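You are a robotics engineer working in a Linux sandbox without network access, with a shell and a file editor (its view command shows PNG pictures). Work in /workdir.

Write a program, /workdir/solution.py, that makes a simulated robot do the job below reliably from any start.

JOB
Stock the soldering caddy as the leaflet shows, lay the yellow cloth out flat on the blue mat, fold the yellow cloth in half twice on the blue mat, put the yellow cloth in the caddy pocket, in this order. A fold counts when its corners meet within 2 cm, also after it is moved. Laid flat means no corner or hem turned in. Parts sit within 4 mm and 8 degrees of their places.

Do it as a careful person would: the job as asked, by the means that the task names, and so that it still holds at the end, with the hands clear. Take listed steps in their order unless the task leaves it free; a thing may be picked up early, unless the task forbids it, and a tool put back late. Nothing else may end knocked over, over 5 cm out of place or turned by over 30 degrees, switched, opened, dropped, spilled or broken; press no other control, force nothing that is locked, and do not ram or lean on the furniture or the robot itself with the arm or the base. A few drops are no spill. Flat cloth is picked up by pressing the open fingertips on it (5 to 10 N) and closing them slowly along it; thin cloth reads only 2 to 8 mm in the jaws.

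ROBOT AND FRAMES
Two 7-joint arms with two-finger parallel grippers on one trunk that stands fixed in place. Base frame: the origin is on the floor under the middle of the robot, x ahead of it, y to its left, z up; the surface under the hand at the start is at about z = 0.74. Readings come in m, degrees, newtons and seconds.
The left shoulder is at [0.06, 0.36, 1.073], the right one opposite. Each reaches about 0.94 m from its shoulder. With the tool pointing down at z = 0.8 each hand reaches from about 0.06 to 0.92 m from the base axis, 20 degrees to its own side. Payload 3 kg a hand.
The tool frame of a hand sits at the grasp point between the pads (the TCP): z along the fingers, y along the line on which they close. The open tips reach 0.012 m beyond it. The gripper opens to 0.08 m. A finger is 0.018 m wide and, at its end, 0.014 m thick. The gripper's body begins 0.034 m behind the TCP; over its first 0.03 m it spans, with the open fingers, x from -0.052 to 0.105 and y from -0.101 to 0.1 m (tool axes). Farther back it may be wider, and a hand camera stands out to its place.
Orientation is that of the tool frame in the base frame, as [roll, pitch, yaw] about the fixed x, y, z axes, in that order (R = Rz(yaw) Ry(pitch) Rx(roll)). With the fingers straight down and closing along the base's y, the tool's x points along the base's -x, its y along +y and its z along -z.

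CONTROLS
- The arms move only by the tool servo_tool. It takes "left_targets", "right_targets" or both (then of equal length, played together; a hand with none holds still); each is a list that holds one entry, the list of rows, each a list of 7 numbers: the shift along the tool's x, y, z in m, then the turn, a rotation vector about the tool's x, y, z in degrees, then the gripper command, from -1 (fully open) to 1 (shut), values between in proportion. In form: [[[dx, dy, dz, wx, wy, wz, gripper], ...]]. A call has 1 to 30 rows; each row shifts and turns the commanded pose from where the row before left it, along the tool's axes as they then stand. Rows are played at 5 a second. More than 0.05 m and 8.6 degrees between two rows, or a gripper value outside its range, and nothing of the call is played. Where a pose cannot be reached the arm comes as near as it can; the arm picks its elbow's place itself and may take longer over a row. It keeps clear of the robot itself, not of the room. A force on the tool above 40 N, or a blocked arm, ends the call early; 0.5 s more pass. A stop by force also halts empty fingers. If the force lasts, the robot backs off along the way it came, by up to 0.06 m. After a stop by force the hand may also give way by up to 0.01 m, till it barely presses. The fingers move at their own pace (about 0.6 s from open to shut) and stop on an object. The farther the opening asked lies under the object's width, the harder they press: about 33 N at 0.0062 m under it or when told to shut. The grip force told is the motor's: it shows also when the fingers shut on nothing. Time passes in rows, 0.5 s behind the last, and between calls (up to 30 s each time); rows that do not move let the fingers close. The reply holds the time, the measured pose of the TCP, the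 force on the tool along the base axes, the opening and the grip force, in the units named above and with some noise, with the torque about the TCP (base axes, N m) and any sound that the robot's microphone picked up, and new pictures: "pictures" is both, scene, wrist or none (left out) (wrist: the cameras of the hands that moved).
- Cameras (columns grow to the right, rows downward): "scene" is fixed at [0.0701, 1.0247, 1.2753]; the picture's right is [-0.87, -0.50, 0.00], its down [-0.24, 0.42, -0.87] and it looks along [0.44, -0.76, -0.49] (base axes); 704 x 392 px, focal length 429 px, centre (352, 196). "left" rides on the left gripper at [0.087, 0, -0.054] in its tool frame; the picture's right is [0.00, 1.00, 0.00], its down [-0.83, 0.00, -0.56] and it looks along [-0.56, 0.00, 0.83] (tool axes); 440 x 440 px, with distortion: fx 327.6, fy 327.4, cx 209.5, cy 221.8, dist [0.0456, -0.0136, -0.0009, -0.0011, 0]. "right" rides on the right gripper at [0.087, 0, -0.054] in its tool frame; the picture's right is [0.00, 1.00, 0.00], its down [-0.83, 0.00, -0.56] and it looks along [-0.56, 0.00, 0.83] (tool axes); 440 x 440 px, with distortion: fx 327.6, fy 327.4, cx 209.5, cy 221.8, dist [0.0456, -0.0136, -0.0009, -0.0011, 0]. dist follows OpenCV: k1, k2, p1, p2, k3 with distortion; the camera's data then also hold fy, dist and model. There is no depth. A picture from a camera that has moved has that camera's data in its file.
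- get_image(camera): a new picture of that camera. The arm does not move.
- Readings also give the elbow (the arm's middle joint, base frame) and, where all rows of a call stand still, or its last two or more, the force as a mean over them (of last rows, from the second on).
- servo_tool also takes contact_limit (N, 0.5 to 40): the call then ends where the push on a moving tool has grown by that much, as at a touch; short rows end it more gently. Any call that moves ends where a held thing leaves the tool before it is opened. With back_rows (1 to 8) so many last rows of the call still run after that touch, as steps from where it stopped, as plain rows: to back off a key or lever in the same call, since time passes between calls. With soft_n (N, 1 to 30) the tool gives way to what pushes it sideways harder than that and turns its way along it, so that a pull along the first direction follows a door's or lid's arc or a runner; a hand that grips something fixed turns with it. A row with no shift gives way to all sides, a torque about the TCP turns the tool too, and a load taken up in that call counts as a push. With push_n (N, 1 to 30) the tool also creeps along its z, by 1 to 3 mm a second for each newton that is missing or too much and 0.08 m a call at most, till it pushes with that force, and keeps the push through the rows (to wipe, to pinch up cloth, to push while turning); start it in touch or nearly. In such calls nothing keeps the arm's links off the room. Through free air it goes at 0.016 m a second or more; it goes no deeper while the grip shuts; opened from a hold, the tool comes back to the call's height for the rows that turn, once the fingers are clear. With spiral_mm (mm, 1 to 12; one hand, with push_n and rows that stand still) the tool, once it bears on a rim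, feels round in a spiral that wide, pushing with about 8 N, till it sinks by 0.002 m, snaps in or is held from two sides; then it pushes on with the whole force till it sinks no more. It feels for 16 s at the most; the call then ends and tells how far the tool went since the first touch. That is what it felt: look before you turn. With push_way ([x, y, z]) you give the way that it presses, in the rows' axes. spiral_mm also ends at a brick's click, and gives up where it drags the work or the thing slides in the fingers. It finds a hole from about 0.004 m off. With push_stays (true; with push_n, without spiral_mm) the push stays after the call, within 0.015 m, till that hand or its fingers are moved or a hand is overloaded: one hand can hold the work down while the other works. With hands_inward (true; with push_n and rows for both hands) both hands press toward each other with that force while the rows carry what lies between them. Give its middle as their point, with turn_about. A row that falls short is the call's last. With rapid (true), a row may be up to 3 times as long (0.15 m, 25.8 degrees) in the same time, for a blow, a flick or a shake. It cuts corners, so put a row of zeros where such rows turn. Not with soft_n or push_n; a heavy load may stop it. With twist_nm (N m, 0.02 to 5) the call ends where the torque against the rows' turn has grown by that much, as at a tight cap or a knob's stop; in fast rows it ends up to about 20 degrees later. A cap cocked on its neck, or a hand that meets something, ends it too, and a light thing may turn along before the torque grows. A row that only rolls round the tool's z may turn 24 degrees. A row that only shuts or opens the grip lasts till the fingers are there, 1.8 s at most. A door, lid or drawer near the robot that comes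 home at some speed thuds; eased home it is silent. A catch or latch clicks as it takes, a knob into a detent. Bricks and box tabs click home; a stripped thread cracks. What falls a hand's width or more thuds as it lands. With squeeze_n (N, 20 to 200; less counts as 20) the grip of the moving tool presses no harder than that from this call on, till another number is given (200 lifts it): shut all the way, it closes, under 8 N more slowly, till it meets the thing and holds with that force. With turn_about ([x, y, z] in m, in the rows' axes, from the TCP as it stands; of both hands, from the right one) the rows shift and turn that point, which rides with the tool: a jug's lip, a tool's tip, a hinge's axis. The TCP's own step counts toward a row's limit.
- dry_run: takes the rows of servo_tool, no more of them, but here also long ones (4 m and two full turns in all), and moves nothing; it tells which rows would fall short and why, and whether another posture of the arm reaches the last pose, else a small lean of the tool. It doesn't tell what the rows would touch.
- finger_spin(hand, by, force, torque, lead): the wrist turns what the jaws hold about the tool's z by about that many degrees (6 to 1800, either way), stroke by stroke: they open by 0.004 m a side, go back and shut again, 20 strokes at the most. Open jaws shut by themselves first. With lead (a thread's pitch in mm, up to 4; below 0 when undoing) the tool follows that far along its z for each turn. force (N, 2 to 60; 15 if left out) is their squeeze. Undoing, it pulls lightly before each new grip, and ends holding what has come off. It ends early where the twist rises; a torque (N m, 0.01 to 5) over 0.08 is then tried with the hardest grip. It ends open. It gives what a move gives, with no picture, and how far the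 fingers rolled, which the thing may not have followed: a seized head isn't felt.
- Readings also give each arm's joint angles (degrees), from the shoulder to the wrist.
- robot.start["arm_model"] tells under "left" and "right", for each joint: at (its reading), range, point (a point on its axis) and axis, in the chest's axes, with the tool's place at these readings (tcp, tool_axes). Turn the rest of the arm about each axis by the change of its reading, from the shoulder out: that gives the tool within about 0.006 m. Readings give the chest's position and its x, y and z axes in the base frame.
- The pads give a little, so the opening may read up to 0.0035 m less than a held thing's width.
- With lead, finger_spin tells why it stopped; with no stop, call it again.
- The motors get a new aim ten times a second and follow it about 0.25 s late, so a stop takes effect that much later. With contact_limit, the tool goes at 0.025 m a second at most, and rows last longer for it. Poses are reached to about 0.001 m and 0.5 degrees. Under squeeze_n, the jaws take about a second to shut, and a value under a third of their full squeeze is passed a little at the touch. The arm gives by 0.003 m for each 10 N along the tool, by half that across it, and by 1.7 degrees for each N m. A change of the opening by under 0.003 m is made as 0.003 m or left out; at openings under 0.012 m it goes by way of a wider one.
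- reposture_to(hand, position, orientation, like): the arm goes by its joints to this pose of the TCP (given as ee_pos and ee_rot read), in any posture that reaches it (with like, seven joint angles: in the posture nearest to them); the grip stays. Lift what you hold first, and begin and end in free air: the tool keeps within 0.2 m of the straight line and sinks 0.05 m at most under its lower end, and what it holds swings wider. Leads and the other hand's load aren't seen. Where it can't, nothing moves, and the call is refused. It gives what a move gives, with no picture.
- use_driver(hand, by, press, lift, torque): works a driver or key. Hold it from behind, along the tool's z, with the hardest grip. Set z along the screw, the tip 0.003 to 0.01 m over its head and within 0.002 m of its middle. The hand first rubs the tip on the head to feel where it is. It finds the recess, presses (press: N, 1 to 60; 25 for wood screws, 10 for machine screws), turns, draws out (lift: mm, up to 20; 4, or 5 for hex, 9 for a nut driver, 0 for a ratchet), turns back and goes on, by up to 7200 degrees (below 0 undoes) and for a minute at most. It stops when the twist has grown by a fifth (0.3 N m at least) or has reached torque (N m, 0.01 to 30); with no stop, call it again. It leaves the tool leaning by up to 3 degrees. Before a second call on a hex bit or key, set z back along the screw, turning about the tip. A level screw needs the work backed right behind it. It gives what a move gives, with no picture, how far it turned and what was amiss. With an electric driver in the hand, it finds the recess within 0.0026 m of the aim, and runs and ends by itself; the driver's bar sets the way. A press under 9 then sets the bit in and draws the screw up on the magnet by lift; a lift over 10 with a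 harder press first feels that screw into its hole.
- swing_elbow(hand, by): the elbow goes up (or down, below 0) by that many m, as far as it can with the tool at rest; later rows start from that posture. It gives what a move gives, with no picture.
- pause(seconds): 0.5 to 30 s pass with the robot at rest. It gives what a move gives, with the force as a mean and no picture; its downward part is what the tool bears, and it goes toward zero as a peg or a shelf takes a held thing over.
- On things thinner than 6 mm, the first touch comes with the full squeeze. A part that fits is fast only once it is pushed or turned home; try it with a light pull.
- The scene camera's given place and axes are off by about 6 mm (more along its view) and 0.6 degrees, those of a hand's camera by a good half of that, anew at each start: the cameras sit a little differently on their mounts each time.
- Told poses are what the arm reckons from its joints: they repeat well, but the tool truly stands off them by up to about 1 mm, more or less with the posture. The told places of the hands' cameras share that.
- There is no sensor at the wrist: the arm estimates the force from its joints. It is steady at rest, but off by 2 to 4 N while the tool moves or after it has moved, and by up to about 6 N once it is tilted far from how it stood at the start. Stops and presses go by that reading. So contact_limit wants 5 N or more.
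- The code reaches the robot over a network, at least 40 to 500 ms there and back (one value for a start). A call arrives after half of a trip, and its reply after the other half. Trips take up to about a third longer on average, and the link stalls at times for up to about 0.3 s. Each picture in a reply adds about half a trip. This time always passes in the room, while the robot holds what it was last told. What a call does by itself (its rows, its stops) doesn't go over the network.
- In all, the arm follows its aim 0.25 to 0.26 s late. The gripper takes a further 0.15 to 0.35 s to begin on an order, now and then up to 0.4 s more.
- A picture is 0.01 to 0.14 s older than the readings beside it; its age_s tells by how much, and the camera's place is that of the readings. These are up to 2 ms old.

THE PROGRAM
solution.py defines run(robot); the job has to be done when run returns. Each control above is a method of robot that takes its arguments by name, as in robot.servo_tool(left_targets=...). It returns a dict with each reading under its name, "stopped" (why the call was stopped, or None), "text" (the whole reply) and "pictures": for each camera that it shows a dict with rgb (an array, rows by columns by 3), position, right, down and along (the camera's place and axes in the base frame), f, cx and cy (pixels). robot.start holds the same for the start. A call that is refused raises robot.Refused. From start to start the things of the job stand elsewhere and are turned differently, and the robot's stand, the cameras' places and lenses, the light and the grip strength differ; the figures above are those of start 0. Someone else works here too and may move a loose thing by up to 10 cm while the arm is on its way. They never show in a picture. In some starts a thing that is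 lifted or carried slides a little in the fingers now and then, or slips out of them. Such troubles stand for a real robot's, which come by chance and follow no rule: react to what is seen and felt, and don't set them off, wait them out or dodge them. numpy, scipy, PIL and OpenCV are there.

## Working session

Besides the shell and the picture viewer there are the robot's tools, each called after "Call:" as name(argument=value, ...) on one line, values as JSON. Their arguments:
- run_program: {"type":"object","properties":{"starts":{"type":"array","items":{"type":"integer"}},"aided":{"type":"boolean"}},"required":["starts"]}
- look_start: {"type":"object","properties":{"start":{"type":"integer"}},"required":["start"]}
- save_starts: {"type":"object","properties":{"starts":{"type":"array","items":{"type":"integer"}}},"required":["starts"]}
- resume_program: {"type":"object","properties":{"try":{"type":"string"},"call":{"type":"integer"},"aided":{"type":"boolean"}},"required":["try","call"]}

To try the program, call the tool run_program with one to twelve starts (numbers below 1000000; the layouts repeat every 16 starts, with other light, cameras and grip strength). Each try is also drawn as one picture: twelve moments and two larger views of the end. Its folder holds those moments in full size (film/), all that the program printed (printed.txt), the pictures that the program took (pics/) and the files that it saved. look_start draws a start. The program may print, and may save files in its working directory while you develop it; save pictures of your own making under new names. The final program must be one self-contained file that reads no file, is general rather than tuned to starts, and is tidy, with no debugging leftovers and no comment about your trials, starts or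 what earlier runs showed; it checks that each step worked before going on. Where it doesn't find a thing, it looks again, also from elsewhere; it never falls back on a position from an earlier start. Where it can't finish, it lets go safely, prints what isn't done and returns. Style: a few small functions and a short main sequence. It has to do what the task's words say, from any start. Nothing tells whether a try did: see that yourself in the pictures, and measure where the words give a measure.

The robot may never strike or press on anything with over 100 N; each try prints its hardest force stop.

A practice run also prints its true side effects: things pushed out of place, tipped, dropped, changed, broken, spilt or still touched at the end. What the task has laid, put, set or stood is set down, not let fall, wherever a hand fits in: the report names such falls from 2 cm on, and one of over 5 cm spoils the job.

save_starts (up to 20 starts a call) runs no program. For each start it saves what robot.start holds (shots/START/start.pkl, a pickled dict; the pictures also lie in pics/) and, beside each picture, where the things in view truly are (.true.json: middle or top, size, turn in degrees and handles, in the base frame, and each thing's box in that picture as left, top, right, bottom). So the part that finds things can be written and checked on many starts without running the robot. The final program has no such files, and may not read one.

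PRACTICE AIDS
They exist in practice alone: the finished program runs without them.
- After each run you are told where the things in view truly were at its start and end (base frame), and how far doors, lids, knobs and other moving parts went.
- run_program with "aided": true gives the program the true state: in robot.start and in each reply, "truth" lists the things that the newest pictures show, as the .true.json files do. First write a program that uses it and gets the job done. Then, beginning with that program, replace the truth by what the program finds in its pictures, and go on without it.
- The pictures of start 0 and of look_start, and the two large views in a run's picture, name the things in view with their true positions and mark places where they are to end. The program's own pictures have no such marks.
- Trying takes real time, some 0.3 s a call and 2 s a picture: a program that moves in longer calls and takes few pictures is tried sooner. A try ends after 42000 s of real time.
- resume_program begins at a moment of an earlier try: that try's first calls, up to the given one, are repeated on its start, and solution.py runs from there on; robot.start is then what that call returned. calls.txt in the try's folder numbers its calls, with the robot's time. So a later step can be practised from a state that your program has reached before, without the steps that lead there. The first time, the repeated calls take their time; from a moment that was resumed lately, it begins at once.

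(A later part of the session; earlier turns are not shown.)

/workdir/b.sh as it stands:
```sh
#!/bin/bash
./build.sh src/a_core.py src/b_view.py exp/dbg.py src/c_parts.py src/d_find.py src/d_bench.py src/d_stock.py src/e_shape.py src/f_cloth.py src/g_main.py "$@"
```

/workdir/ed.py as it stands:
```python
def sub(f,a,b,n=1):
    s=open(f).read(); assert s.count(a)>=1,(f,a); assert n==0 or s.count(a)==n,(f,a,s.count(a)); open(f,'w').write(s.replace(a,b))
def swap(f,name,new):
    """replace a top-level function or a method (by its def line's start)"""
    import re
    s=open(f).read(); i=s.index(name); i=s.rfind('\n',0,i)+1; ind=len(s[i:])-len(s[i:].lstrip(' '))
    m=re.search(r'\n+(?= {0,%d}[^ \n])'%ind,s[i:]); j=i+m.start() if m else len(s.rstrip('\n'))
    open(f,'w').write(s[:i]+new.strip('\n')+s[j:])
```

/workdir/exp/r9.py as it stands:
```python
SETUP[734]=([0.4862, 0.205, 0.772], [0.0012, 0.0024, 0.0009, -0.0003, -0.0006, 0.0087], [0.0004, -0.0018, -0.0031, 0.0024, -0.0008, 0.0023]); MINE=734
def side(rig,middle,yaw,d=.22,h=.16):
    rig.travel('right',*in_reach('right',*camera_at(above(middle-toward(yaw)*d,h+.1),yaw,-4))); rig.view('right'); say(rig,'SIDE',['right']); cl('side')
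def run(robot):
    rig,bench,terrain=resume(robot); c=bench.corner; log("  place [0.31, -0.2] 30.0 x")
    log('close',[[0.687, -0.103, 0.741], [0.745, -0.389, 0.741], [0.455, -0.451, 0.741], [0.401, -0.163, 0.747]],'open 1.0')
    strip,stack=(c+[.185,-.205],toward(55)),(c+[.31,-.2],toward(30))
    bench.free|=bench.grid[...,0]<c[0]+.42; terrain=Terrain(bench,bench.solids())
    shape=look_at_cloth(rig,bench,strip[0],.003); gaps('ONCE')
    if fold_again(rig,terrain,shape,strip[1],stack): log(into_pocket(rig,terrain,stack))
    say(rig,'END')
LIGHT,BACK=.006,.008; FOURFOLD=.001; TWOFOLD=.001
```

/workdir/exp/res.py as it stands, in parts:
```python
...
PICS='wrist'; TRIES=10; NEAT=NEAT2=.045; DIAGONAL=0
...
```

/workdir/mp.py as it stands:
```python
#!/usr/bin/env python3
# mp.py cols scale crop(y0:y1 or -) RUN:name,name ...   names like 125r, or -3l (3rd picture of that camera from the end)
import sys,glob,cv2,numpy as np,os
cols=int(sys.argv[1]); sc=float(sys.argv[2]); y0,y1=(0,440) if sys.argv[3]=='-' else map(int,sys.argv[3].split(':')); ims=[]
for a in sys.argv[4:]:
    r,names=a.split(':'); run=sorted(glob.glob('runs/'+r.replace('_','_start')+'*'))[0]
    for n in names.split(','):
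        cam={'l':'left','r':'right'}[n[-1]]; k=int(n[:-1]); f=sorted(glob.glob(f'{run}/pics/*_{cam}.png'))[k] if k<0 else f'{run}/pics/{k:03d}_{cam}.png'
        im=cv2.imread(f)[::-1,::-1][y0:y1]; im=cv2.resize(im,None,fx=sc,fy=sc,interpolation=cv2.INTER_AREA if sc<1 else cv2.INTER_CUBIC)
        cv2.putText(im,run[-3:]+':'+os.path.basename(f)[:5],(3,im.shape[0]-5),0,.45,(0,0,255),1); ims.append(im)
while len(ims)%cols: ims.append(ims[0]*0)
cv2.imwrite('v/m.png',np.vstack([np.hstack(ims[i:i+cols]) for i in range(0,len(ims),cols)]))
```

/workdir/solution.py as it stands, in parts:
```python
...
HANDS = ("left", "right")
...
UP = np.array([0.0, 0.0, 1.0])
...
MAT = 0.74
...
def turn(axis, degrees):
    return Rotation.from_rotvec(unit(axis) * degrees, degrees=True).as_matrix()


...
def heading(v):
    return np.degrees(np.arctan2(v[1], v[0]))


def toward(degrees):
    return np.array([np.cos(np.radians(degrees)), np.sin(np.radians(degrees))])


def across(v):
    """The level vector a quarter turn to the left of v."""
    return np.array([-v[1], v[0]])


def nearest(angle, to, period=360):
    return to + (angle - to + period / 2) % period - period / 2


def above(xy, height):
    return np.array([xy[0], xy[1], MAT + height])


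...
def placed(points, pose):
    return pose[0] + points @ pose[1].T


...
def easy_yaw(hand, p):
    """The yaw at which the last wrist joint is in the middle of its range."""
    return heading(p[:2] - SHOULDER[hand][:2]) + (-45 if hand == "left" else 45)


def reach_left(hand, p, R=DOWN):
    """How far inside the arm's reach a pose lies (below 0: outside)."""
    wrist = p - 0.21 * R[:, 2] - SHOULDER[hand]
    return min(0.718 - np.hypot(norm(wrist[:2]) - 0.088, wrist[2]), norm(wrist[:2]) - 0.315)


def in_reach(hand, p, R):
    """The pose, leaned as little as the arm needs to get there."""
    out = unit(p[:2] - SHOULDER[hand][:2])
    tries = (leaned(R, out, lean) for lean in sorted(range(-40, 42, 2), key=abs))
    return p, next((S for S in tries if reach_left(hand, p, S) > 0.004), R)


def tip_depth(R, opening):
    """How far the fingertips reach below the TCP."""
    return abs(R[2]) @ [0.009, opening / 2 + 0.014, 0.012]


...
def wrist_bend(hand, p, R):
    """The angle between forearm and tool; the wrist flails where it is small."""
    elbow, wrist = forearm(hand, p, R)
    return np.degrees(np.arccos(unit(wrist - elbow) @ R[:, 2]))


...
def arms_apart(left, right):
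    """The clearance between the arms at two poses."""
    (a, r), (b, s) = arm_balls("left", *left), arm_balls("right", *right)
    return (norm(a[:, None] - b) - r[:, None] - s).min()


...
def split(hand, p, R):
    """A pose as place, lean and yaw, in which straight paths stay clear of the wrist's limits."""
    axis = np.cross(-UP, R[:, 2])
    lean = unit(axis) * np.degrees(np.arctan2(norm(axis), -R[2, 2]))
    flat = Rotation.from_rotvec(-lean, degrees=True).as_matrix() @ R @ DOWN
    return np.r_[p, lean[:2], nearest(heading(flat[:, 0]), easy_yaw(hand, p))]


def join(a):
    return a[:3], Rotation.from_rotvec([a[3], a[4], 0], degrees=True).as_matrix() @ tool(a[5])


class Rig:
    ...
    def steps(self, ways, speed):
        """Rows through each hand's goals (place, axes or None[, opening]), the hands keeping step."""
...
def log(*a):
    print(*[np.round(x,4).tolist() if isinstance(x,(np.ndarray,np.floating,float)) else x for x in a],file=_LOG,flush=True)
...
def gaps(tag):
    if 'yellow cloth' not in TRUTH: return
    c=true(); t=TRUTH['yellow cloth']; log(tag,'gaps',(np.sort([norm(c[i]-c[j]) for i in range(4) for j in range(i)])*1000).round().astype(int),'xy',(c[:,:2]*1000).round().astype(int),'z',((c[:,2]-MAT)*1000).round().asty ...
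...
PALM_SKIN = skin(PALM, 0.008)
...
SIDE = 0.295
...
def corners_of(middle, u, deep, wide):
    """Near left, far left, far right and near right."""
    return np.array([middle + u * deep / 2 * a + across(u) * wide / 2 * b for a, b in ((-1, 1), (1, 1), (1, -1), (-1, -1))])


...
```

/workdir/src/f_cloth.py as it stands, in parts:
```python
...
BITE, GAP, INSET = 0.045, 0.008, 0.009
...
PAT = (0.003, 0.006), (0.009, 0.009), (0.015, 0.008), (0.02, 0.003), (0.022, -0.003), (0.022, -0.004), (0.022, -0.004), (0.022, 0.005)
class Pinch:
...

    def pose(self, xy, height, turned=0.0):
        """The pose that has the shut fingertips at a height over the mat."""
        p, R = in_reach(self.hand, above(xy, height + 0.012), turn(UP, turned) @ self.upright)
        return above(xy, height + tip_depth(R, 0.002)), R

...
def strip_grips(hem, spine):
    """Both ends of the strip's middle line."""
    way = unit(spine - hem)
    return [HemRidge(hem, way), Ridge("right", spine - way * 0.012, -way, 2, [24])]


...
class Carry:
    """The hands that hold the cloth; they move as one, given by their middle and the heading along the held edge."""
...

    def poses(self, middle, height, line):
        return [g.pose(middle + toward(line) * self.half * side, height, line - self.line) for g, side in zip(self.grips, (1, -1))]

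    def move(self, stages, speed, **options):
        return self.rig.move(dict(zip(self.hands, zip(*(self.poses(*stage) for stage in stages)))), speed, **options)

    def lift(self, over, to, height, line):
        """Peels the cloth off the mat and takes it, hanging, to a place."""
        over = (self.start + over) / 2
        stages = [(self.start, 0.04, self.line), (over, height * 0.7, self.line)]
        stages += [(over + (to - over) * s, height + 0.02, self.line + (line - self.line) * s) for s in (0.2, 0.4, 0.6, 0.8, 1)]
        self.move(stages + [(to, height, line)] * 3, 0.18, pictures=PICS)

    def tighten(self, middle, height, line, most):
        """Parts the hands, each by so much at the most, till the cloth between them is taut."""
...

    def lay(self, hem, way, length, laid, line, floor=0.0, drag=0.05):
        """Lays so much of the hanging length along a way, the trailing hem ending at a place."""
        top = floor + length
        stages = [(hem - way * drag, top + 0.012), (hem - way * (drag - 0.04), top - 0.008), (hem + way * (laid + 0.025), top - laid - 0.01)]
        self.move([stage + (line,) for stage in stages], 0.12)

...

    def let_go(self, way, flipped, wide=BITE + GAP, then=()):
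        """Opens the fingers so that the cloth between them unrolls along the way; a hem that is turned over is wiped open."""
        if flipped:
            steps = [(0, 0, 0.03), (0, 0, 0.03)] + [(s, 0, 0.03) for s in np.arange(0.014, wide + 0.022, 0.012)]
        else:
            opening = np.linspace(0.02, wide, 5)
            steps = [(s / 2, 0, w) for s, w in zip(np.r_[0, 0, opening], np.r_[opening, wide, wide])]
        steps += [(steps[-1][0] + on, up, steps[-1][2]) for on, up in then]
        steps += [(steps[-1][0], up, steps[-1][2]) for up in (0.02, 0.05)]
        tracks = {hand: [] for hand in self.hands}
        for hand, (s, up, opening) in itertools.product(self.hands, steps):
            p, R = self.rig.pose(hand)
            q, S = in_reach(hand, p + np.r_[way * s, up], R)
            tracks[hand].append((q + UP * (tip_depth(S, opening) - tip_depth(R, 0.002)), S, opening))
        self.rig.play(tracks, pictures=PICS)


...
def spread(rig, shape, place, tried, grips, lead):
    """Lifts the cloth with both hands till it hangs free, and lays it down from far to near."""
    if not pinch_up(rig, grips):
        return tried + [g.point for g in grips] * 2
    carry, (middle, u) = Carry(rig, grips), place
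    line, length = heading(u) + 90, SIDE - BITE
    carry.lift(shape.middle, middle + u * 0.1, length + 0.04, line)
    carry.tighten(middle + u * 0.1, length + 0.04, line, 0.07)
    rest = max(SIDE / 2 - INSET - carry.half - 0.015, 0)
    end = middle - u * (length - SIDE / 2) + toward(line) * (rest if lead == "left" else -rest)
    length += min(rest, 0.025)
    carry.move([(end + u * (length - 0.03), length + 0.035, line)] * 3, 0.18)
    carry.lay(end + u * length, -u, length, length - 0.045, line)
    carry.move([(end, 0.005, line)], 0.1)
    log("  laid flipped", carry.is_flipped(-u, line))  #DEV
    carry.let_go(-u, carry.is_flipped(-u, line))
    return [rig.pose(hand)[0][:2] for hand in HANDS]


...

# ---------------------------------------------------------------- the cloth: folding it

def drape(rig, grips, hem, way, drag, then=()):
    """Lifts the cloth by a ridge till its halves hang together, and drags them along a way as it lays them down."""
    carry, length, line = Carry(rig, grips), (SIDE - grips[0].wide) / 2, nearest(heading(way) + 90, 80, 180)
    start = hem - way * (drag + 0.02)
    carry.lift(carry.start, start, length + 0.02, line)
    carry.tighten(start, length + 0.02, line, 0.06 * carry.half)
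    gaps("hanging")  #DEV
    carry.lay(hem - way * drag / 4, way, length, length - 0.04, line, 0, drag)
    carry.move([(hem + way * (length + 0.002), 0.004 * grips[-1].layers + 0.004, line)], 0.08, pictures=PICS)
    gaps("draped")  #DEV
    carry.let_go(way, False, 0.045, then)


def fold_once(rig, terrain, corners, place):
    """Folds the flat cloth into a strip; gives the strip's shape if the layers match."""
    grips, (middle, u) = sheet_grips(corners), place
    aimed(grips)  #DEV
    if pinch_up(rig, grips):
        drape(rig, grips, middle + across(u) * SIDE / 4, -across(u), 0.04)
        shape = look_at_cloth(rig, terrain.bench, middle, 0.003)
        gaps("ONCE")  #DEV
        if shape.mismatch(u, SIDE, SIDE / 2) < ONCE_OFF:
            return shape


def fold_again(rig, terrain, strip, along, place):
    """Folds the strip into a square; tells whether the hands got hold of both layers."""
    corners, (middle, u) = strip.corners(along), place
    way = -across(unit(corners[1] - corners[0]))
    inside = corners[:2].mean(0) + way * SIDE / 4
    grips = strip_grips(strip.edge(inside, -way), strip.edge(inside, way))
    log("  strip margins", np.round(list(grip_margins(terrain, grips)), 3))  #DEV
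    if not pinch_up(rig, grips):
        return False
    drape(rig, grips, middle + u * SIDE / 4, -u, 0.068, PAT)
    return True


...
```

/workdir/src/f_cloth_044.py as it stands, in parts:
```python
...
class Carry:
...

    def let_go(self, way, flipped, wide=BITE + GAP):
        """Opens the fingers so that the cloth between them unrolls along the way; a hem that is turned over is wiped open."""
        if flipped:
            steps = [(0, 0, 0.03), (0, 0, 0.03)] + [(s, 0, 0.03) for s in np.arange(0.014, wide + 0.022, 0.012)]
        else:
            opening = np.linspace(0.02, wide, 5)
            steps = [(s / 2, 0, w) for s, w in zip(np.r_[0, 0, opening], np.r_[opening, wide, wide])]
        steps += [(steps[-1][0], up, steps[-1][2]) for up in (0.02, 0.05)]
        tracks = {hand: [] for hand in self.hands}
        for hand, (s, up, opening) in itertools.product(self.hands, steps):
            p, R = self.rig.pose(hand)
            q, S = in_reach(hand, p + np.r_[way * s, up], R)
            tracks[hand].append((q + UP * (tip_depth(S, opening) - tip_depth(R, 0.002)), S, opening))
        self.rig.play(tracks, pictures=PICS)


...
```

```bash
cd /workdir; cut -c1-200 runs/046_start734/log.txt | grep -v "^close"; python3 t_track2.py 046 734; ls runs/046_start734/pics | grep png | tr '\n' ' '
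```

```text
resumed 734 734 /workdir/runs/046_start734 463.3
START gaps [3, 7, 296, 297, 298, 299] xy [[507, -118], [337, -363], [335, -363], [506, -120]] z [2, 3, 5, 9] top 9 open 0.51
  place [0.31, -0.2] 30.0 x
ONCE gaps [3, 7, 296, 297, 298, 299] xy [[507, -118], [337, -363], [335, -363], [506, -120]] z [2, 3, 5, 9] top 9 open 0.51
  strip margins [0.189, 0.049, 0.024, 0.081, 0.049]
  hem lacks -0.0005
ruck t 489.3 real 97 | l [0.4257, -0.244, 0.7564] F [0.3, 1.6, 5.7] w 0.0144 | r [0.5258, -0.3114, 0.7568] F [-0.2, -1.2, 8.3] w 0.0143
regrip gaps [3, 9, 271, 271, 276, 276] xy [[500, -125], [342, -351], [344, -353], [500, -131]] z [1, 3, 4, 8] top 28 open 0.47
slid back t 492.2 real 113 | l [0.4192, -0.2382, 0.7564] F [-0.4, 1.8, 0.3] w 0.0056 | r [0.5258, -0.3114, 0.7568] F [-0.6, -1.4, 8.8] w 0.0143
regrip gaps [3, 9, 266, 267, 270, 271] xy [[495, -127], [342, -350], [344, -352], [496, -133]] z [1, 4, 5, 8] top 22 open 0.46
pinched HemRidge 2 stretch [0.21 0.07] t 498.6 real 172 | l [0.4193, -0.2382, 0.7567] F [-0.1, 1.7, -0.3] w 0.0032 | r [0.5256, -0.3115, 0.7567] F [0.2, 0.8, 6.5] w 0.0046
  STOP 504.6 stopped in row 3 (right hand): the force on the tool changed by as much as was asked; the commanded pose now lies on the row's line, as far along as t
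tightened 0.129 to 0.127 t 504.6 real 213 | l [0.7168, -0.141, 0.9001] F [1.2, 0.0, -0.1] w 0.0032 | r [0.784, -0.2555, 0.8998] F [-0.6, 2.4, -4.0] w 0.0019
hanging gaps [7, 14, 29, 30, 30, 33] xy [[726, -129], [705, -150], [710, -153], [735, -137]] z [12, 12, 15, 19] top 164 open 0.08
draped gaps [7, 9, 9, 11, 16, 17] xy [[643, -180], [638, -187], [632, -191], [644, -187]] z [6, 3, 1, 12] top 31 open 0.25
TWICE gaps [7, 9, 9, 10, 16, 16] xy [[643, -181], [638, -187], [632, -191], [643, -188]] z [7, 3, 1, 12] top 17 open 0.27
  folded? [5.1, -0.2, 4.6, 0.2] missing [4.0, 2.0, 2.0, 6.0] 1.02
  stack margins [0.289, 0.115, 0.044, 0.048, 0.036]
  STOP 535.5 stopped in row 13 (right hand): the held thing left the tool; the commanded pose is now the measured one
pinched Pinch 4 stretch [0.29 0.12] t 537.4 real 345 | l [0.5423, -0.2552, 0.7597] F [-1.2, -0.6, 3.6] w 0.0045 | r [0.6054, -0.3558, 0.759] F [1.9, -2.1, -0.5] w 0.0037
stack gaps [9, 12, 12, 13, 13, 20] xy [[647, -179], [643, -186], [632, -191], [636, -184]] z [6, 1, 1, 11] top 26 open 0.23
carried gaps [6, 22, 27, 29, 41, 43] xy [[635, 99], [609, 92], [609, 86], [643, 105]] z [53, 55, 54, 73] top 206 open 0.07
  pocket room [0.014999999664723873, 0.014999999664723873]
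down gaps [7, 9, 13, 15, 15, 15] xy [[561, 104], [557, 101], [548, 101], [547, 107]] z [22, 17, 15, 27] top 43 open 0.24
  unwind right [22.8, 43.0, 32.5, 65.9, -17.5, 104.4, 9.9] [42.5, 39.6, 1.1, 65.2, -0.4, 103.4, 0.2]
POCKET gaps [6, 10, 13, 15, 15, 16] xy [[562, 104], [558, 101], [548, 101], [548, 106]] z [21, 17, 15, 27] top 33 open 0.26
  inside 0.0902
  folded? [10.5, 7.5, 8.1, 3.6] missing [8.0, 5.0, 4.0, 4.0] 1.085
True
END t 557.8 real 478 | l [0.4986, 0.3382, 1.0211] F [-1.1, 1.9, -0.5] w 0.08 | r [0.5243, 0.0766, 1.0217] F [1.1, 0.0, -2.7] w 0.08
734 [7 1 1 1]
   regrip   u[122,125,-125,-124] v[53,58,-58,-61]    z[8,1,3,4]         
   regrip   u[120,122,-122,-121] v[53,58,-58,-61]    z[8,1,4,5]         
   hanging  u[18,14,-14,-12]    v[-8,4,-4,-9]       z[7,0,0,3]         
   draped   u[1,4,-4,-11]       v[-5,2,-2,-2]       z[12,6,3,1]        
   TWICE    u[0,4,-4,-11]       v[-5,1,-1,-2]       z[12,7,3,1]        
   stack    u[-9,3,-3,-16]      v[3,2,-2,-1]        z[11,6,1,1]        
   carried  u[21,13,-13,-13]    v[10,4,-4,-10]      z[19,-1,1,0]       
   down     u[-12,2,-2,-11]     v[4,2,-2,-2]        z[27,22,17,15]     
   POCKET   u[-12,2,-2,-12]     v[4,2,-2,-2]        z[27,21,17,15]     
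276_right.png 277_right.png 281_right.png 287_left.png 291_left.png 293_left.png 295_left.png 295_right.png 298_left.png 298_right.png 299_left.png 299_right.png 304_right.png 310_left.png 310_right.png 311_left.png 311_right.png 313_left.png 313_right.png 318_right.png 
```

```bash
cd /workdir; ./mp.py 4 1 - 046_734:291l,293l,295l,295r,298l,298r,299l,299r,304r,310l,311l,318r
```

```text
(no output)
```

View /workdir/v/m.png

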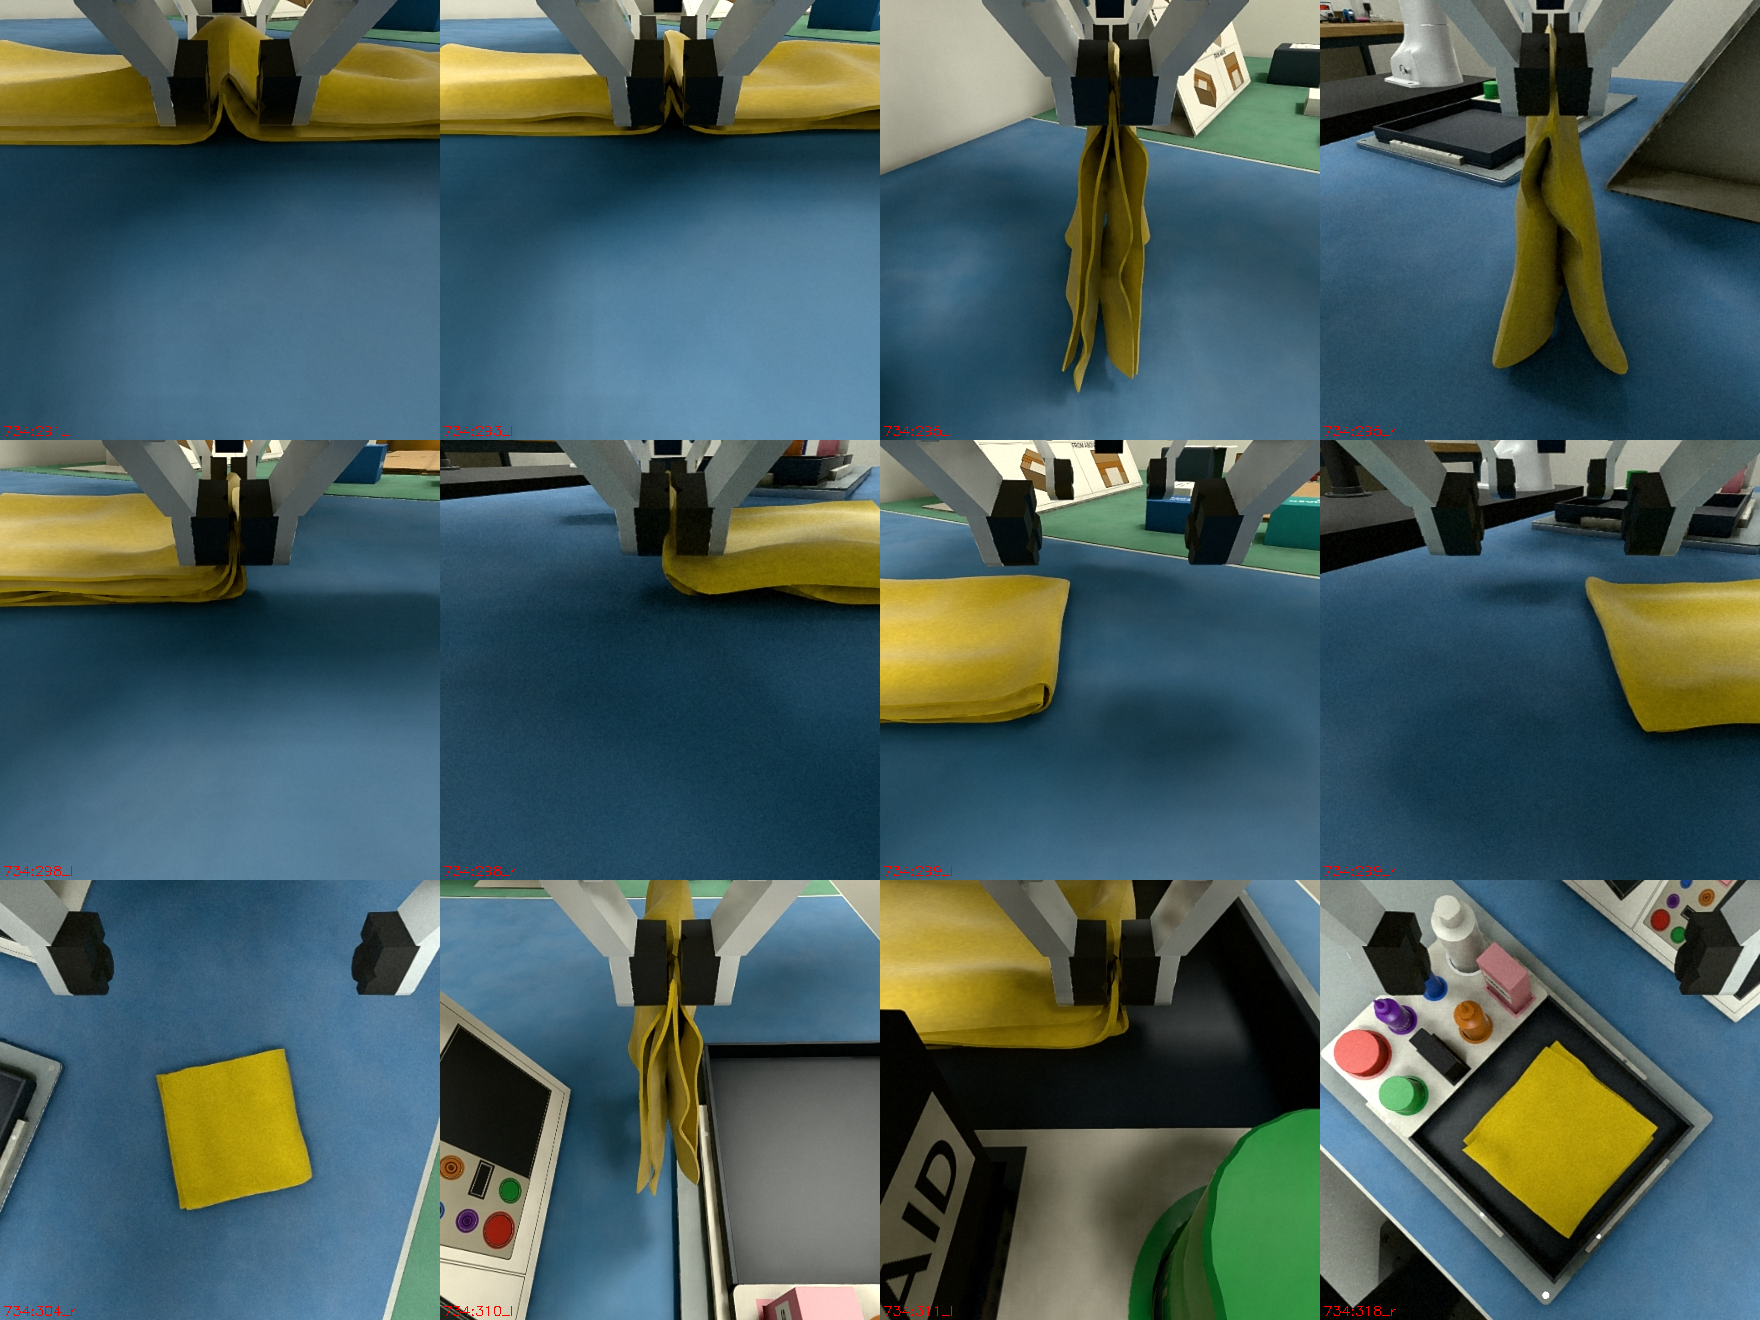

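```bash
cd /workdir; python3 - <<'E'
from ed import *
f='src/f_cloth.py'
sub(f,'wide=BITE + GAP, then=()):','wide=BITE + GAP):')
sub(f,'''        steps += [(steps[-1][0] + on, up, steps[-1][2]) for on, up in then]\n''','')
import re
s=open(f).read(); s=re.sub(r'PAT = .*\n','',s); open(f,'w').write(s)
swap(f,'def drape(','''
def drape(rig, grips, hem, way, stages):
    """Lifts the cloth by a ridge till its halves hang together, and drags them along a way as it lays them down."""
    carry, line = Carry(rig, grips), nearest(heading(way) + 90, 80, 180)
    start, height = hem + way * (stages[0][0] - 0.003), stages[0][1] + 0.008
    carry.lift(carry.start, start, height, line)
    carry.tighten(start, height, line, 0.06 * carry.half)
    gaps("hanging")  #DEV
    stages = [(hem + way * ahead, height, line, trail) for ahead, height, trail in stages]
    carry.move(stages[:3], 0.12)
    gaps("comb")  #DEV
    carry.move(stages[3:], 0.08, pictures=PICS)
    gaps("draped")  #DEV
    carry.let_go(way, False, 0.045)
''')
sub(f,'-across(u), 0.04)','-across(u), FIRST_FOLD)')
sub(f,'-u, 0.068, PAT)','-u, SECOND_FOLD)')
sub(f,'''# ---------------------------------------------------------------- the cloth: folding it
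''','''# ---------------------------------------------------------------- the cloth: folding it

# Stages of laying a fold down: how far the hands are ahead of the hems' place, how high, and how far their tips trail.
FIRST_FOLD = (-0.053, 0.1375, 0), (-0.01, 0.1175, 0), (0.1005, 0.03, 0), (0.1275, 0.008, 0)
SECOND_FOLD = (-0.085, 0.1375, 0), (-0.045, 0.1175, 15), (0.06, 0.062, 40), (0.126, 0.048, 42), (0.124, 0.026, 22), (0.12, 0.012, 0)

''')
swap(f,'def pose(self, xy, height','''
    def pose(self, xy, height, turned=0.0, trail=0.0):
        """The pose that has the shut fingertips at a height over the mat; trail swings them to the far side."""
        R = turn(UP, turned) @ turn(np.r_[self.inward * (1 if self.hand == "left" else -1), 0], trail) @ self.upright
        R = in_reach(self.hand, above(xy, height + 0.012), R)[1]
        return above(xy, height + tip_depth(R, 0.002)), R
''')
swap(f,'def poses(self, middle','''
    def poses(self, middle, height, line, trail=0):
        return [g.pose(middle + toward(line) * self.half * side, height, line - self.line, trail) for g, side in zip(self.grips, (1, -1))]
''')
swap(f,'def lay(self, hem','''
    def lay(self, hem, way, length, line):
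        """Lays most of the hanging length along a way, the trailing hem ending at a place."""
        stages = (-0.05, length + 0.012), (-0.01, length - 0.008), (length - 0.02, 0.035)
        self.move([(hem + way * ahead, height, line) for ahead, height in stages], 0.12)
''')
sub(f,'carry.lay(end + u * length, -u, length, length - 0.045, line)','carry.lay(end + u * length, -u, length, line)')
E
./b.sh exp/res.py exp/r9.py; cat > t_trail.py <<'E'
from fake import *
import numpy as np,glob,re
from solution import *
for d in sorted(glob.glob('runs/044_start*')):
    L=open(d+'/log.txt').read(); c=eval(re.search(r'SETUP \d+ (.*)',L)[1])[0]; pl=re.findall(r'  place (\[.*?\]) (\S+)',L)[2]
    corner=np.array(c[:2])+[-.185,-.285]; m=corner+eval(pl[0]); u=toward(float(pl[1]))
    cs=corners_of(m,u,SIDE/2,SIDE/2); g=strip_grips(cs[:2].mean(0)-across(u)*.005,cs[2:].mean(0)); carry=Carry(None,g); out=[]
    for a,h,t in SECOND_FOLD:
        P=carry.poses(m+u*SIDE/4-u*a,h,heading(u)+90,t)
        out.append('z%.0f,%.0f ap%.0f r%.0f,%.0f b%.0f,%.0f y%.0f,%.0f'%(*[1000*(placed(PALM_SKIN,p)[:,2].min()-MAT) for p in P],1000*arms_apart(*P),*[1000*reach_left(k,*p) for k,p in zip(HANDS,P)],*[wrist_bend(k,*p) for k,p in zip(HANDS,P)],*[split(k,*p)[5]-easy_yaw(k,p[0]) for k,p in zip(HANDS,P)]))
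    print(d[-3:],pl[1],' | '.join(out[2:]),(P:=carry.poses(m,.05,heading(u)+90,40))[0][1][:2,2]@u>0,P[1][1][:2,2]@u>0)
E
python3 t_trail.py
```

```text
1941 solution.py
720 30.0 z37,34 ap82 r110,225 b38,46 y24,81 | z20,17 ap82 r108,174 b43,47 y29,84 | z31,27 ap82 r110,216 b31,45 y33,80 | z28,23 ap82 r101,204 b29,57 y37,75 True True
721 40.0 z37,34 ap82 r181,222 b38,45 y28,79 | z20,17 ap82 r172,205 b43,46 y33,82 | z31,27 ap82 r179,230 b26,46 y37,78 | z28,23 ap82 r177,170 b18,60 y41,73 True True
722 30.0 z37,34 ap82 r233,229 b27,35 y14,65 | z20,17 ap82 r234,165 b32,38 y19,67 | z31,27 ap82 r235,218 b15,36 y23,63 | z28,23 ap82 r212,191 b16,53 y27,58 True True
724 30.0 z37,34 ap82 r168,187 b35,42 y23,76 | z20,17 ap82 r165,132 b40,44 y28,79 | z31,27 ap82 r167,177 b24,40 y32,74 | z28,23 ap82 r158,238 b21,52 y36,69 True True
726 30.0 z37,34 ap82 r106,217 b39,46 y26,82 | z20,17 ap82 r103,167 b44,48 y30,86 | z31,27 ap82 r106,207 b32,45 y34,81 | z28,23 ap82 r99,213 b29,57 y38,76 True True
728 40.0 z37,34 ap82 r164,168 b46,48 y38,85 | z20,17 ap82 r142,123 b52,50 y43,90 | z31,27 ap82 r160,159 b34,44 y47,85 | z28,23 ap82 r173,212 b18,53 y51,80 True True
729 30.0 z37,34 ap82 r164,178 b36,43 y25,77 | z20,17 ap82 r160,124 b41,45 y29,80 | z31,27 ap82 r163,168 b26,40 y33,75 | z28,23 ap82 r156,230 b21,52 y37,70 True True
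731 30.0 z37,34 ap82 r159,226 b32,41 y20,74 | z20,17 ap82 r161,168 b37,43 y25,77 | z31,27 ap82 r160,215 b23,41 y29,73 | z28,23 ap82 r145,199 b23,56 y33,68 True True
732 30.0 z37,34 ap82 r124,170 b41,46 y29,83 | z20,17 ap82 r115,122 b46,48 y33,87 | z31,27 ap82 r122,161 b32,43 y37,82 | z28,23 ap82 r121,217 b26,52 y41,77 True True
733 30.0 z37,34 ap82 r103,235 b38,46 y24,81 | z20,17 ap82 r102,184 b43,47 y28,85 | z31,27 ap82 r103,226 b31,45 y32,80 | z28,23 ap82 r94,194 b30,58 y36,75 True True
734 30.0 z37,34 ap82 r109,226 b38,46 y24,81 | z20,17 ap82 r107,175 b43,47 y29,85 | z31,27 ap82 r109,217 b31,45 y33,80 | z28,23 ap82 r100,203 b29,57 y37,75 True True
735 30.0 z37,34 ap82 r98,220 b40,47 y26,83 | z20,17 ap82 r94,171 b45,49 y30,87 | z31,27 ap82 r98,211 b33,45 y34,82 | z28,23 ap82 r91,210 b31,57 y38,77 True True
```

Call:
resume_program(try="044_start734", call=233, aided=true)

```text
start 734: the program ran to its end; ended at 558 s after 40 calls; force stops 0; side effects: none; picture: runs/047_start734/film.png
truly, at the start (base frame, m): cleaner bottle middle [0.376, 0.403, 0.796], turned -142.0 degrees; flux bottle middle [0.642, 0.275, 0.78], turned 120.0 degrees; solder paste jar middle [0.519, 0.438, 0.762], turned 63.0 degrees; solder tube middle [0.448, 0.368, 0.789], turned -150.0 degrees; tip tinner pot middle [0.452, 0.418, 0.767], turned 3.0 degrees; solder mask bottle middle [0.494, 0.3, 0.786], turned -26.0 degrees; swab box middle [0.516, 0.369, 0.788], turned -131.0 degrees; braid box middle [0.384, 0.342, 0.776], turned -2.0 degrees; yellow cloth middle [0.504, -0.246, 0.759], its own corners [[0.6, -0.207, 0.745], [0.559, -0.28, 0.741], [0.42, -0.276, 0.741], [0.468, -0.162, 0.753]], 25% lying open; blue mat top [0.695, 0.095, 0.74],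 turned 90.0 degrees; caddy pocket top [0.485, 0.041, 0.754], turned -90.0 degrees; soldering caddy middle [0.485, 0.104, 0.761], turned -90.0 degrees; caddy board middle [0.485, 0.17, 0.75], turned -90.0 degrees; caddy leaflet middle [0.809, 0.185, 0.873], turned -88.0 degrees
truly, at the end (base frame, m): cleaner bottle middle [0.564, 0.237, 0.8], turned -142.0 degrees; flux bottle middle [0.512, 0.174, 0.794], turned 105.0 degrees; solder paste jar middle [0.41, 0.173, 0.776], turned 93.0 degrees; solder tube middle [0.51, 0.236, 0.793], turned -150.0 degrees; tip tinner pot middle [0.41, 0.236, 0.771], turned 3.0 degrees; solder mask bottle middle [0.462, 0.236, 0.79], turned -10.0 degrees; swab box middle [0.563, 0.174, 0.792], turned -90.0 degrees; braid box middle [0.464, 0.174, 0.78], turned 90.0 degrees; yellow cloth middle [0.482, 0.026, 0.759], its own corners [[0.563, 0.09, 0.762], [0.56, 0.087, 0.756], [0.553, 0.09, 0.755], [0.548, 0.094, 0.767]], 26% lying open; blue mat top [0.695, 0.095, 0.74], turned 90.0 degrees; caddy pocket top [0.485, 0.041, 0.754], turned -90.0 degrees; soldering caddy middle [0.485, 0.104, 0.761], turned -90.0 degrees; caddy board middle [0.485, 0.17, 0.75], turned -90.0 degrees; caddy leaflet middle [0.809, 0.185, 0.873], turned -88.0 degrees
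truly, parts that move: brown carton left top flap turns from 90 (shut) to 0 (open) degrees: 0 at the start, 0 to 0 on the way, 0 at the end
```

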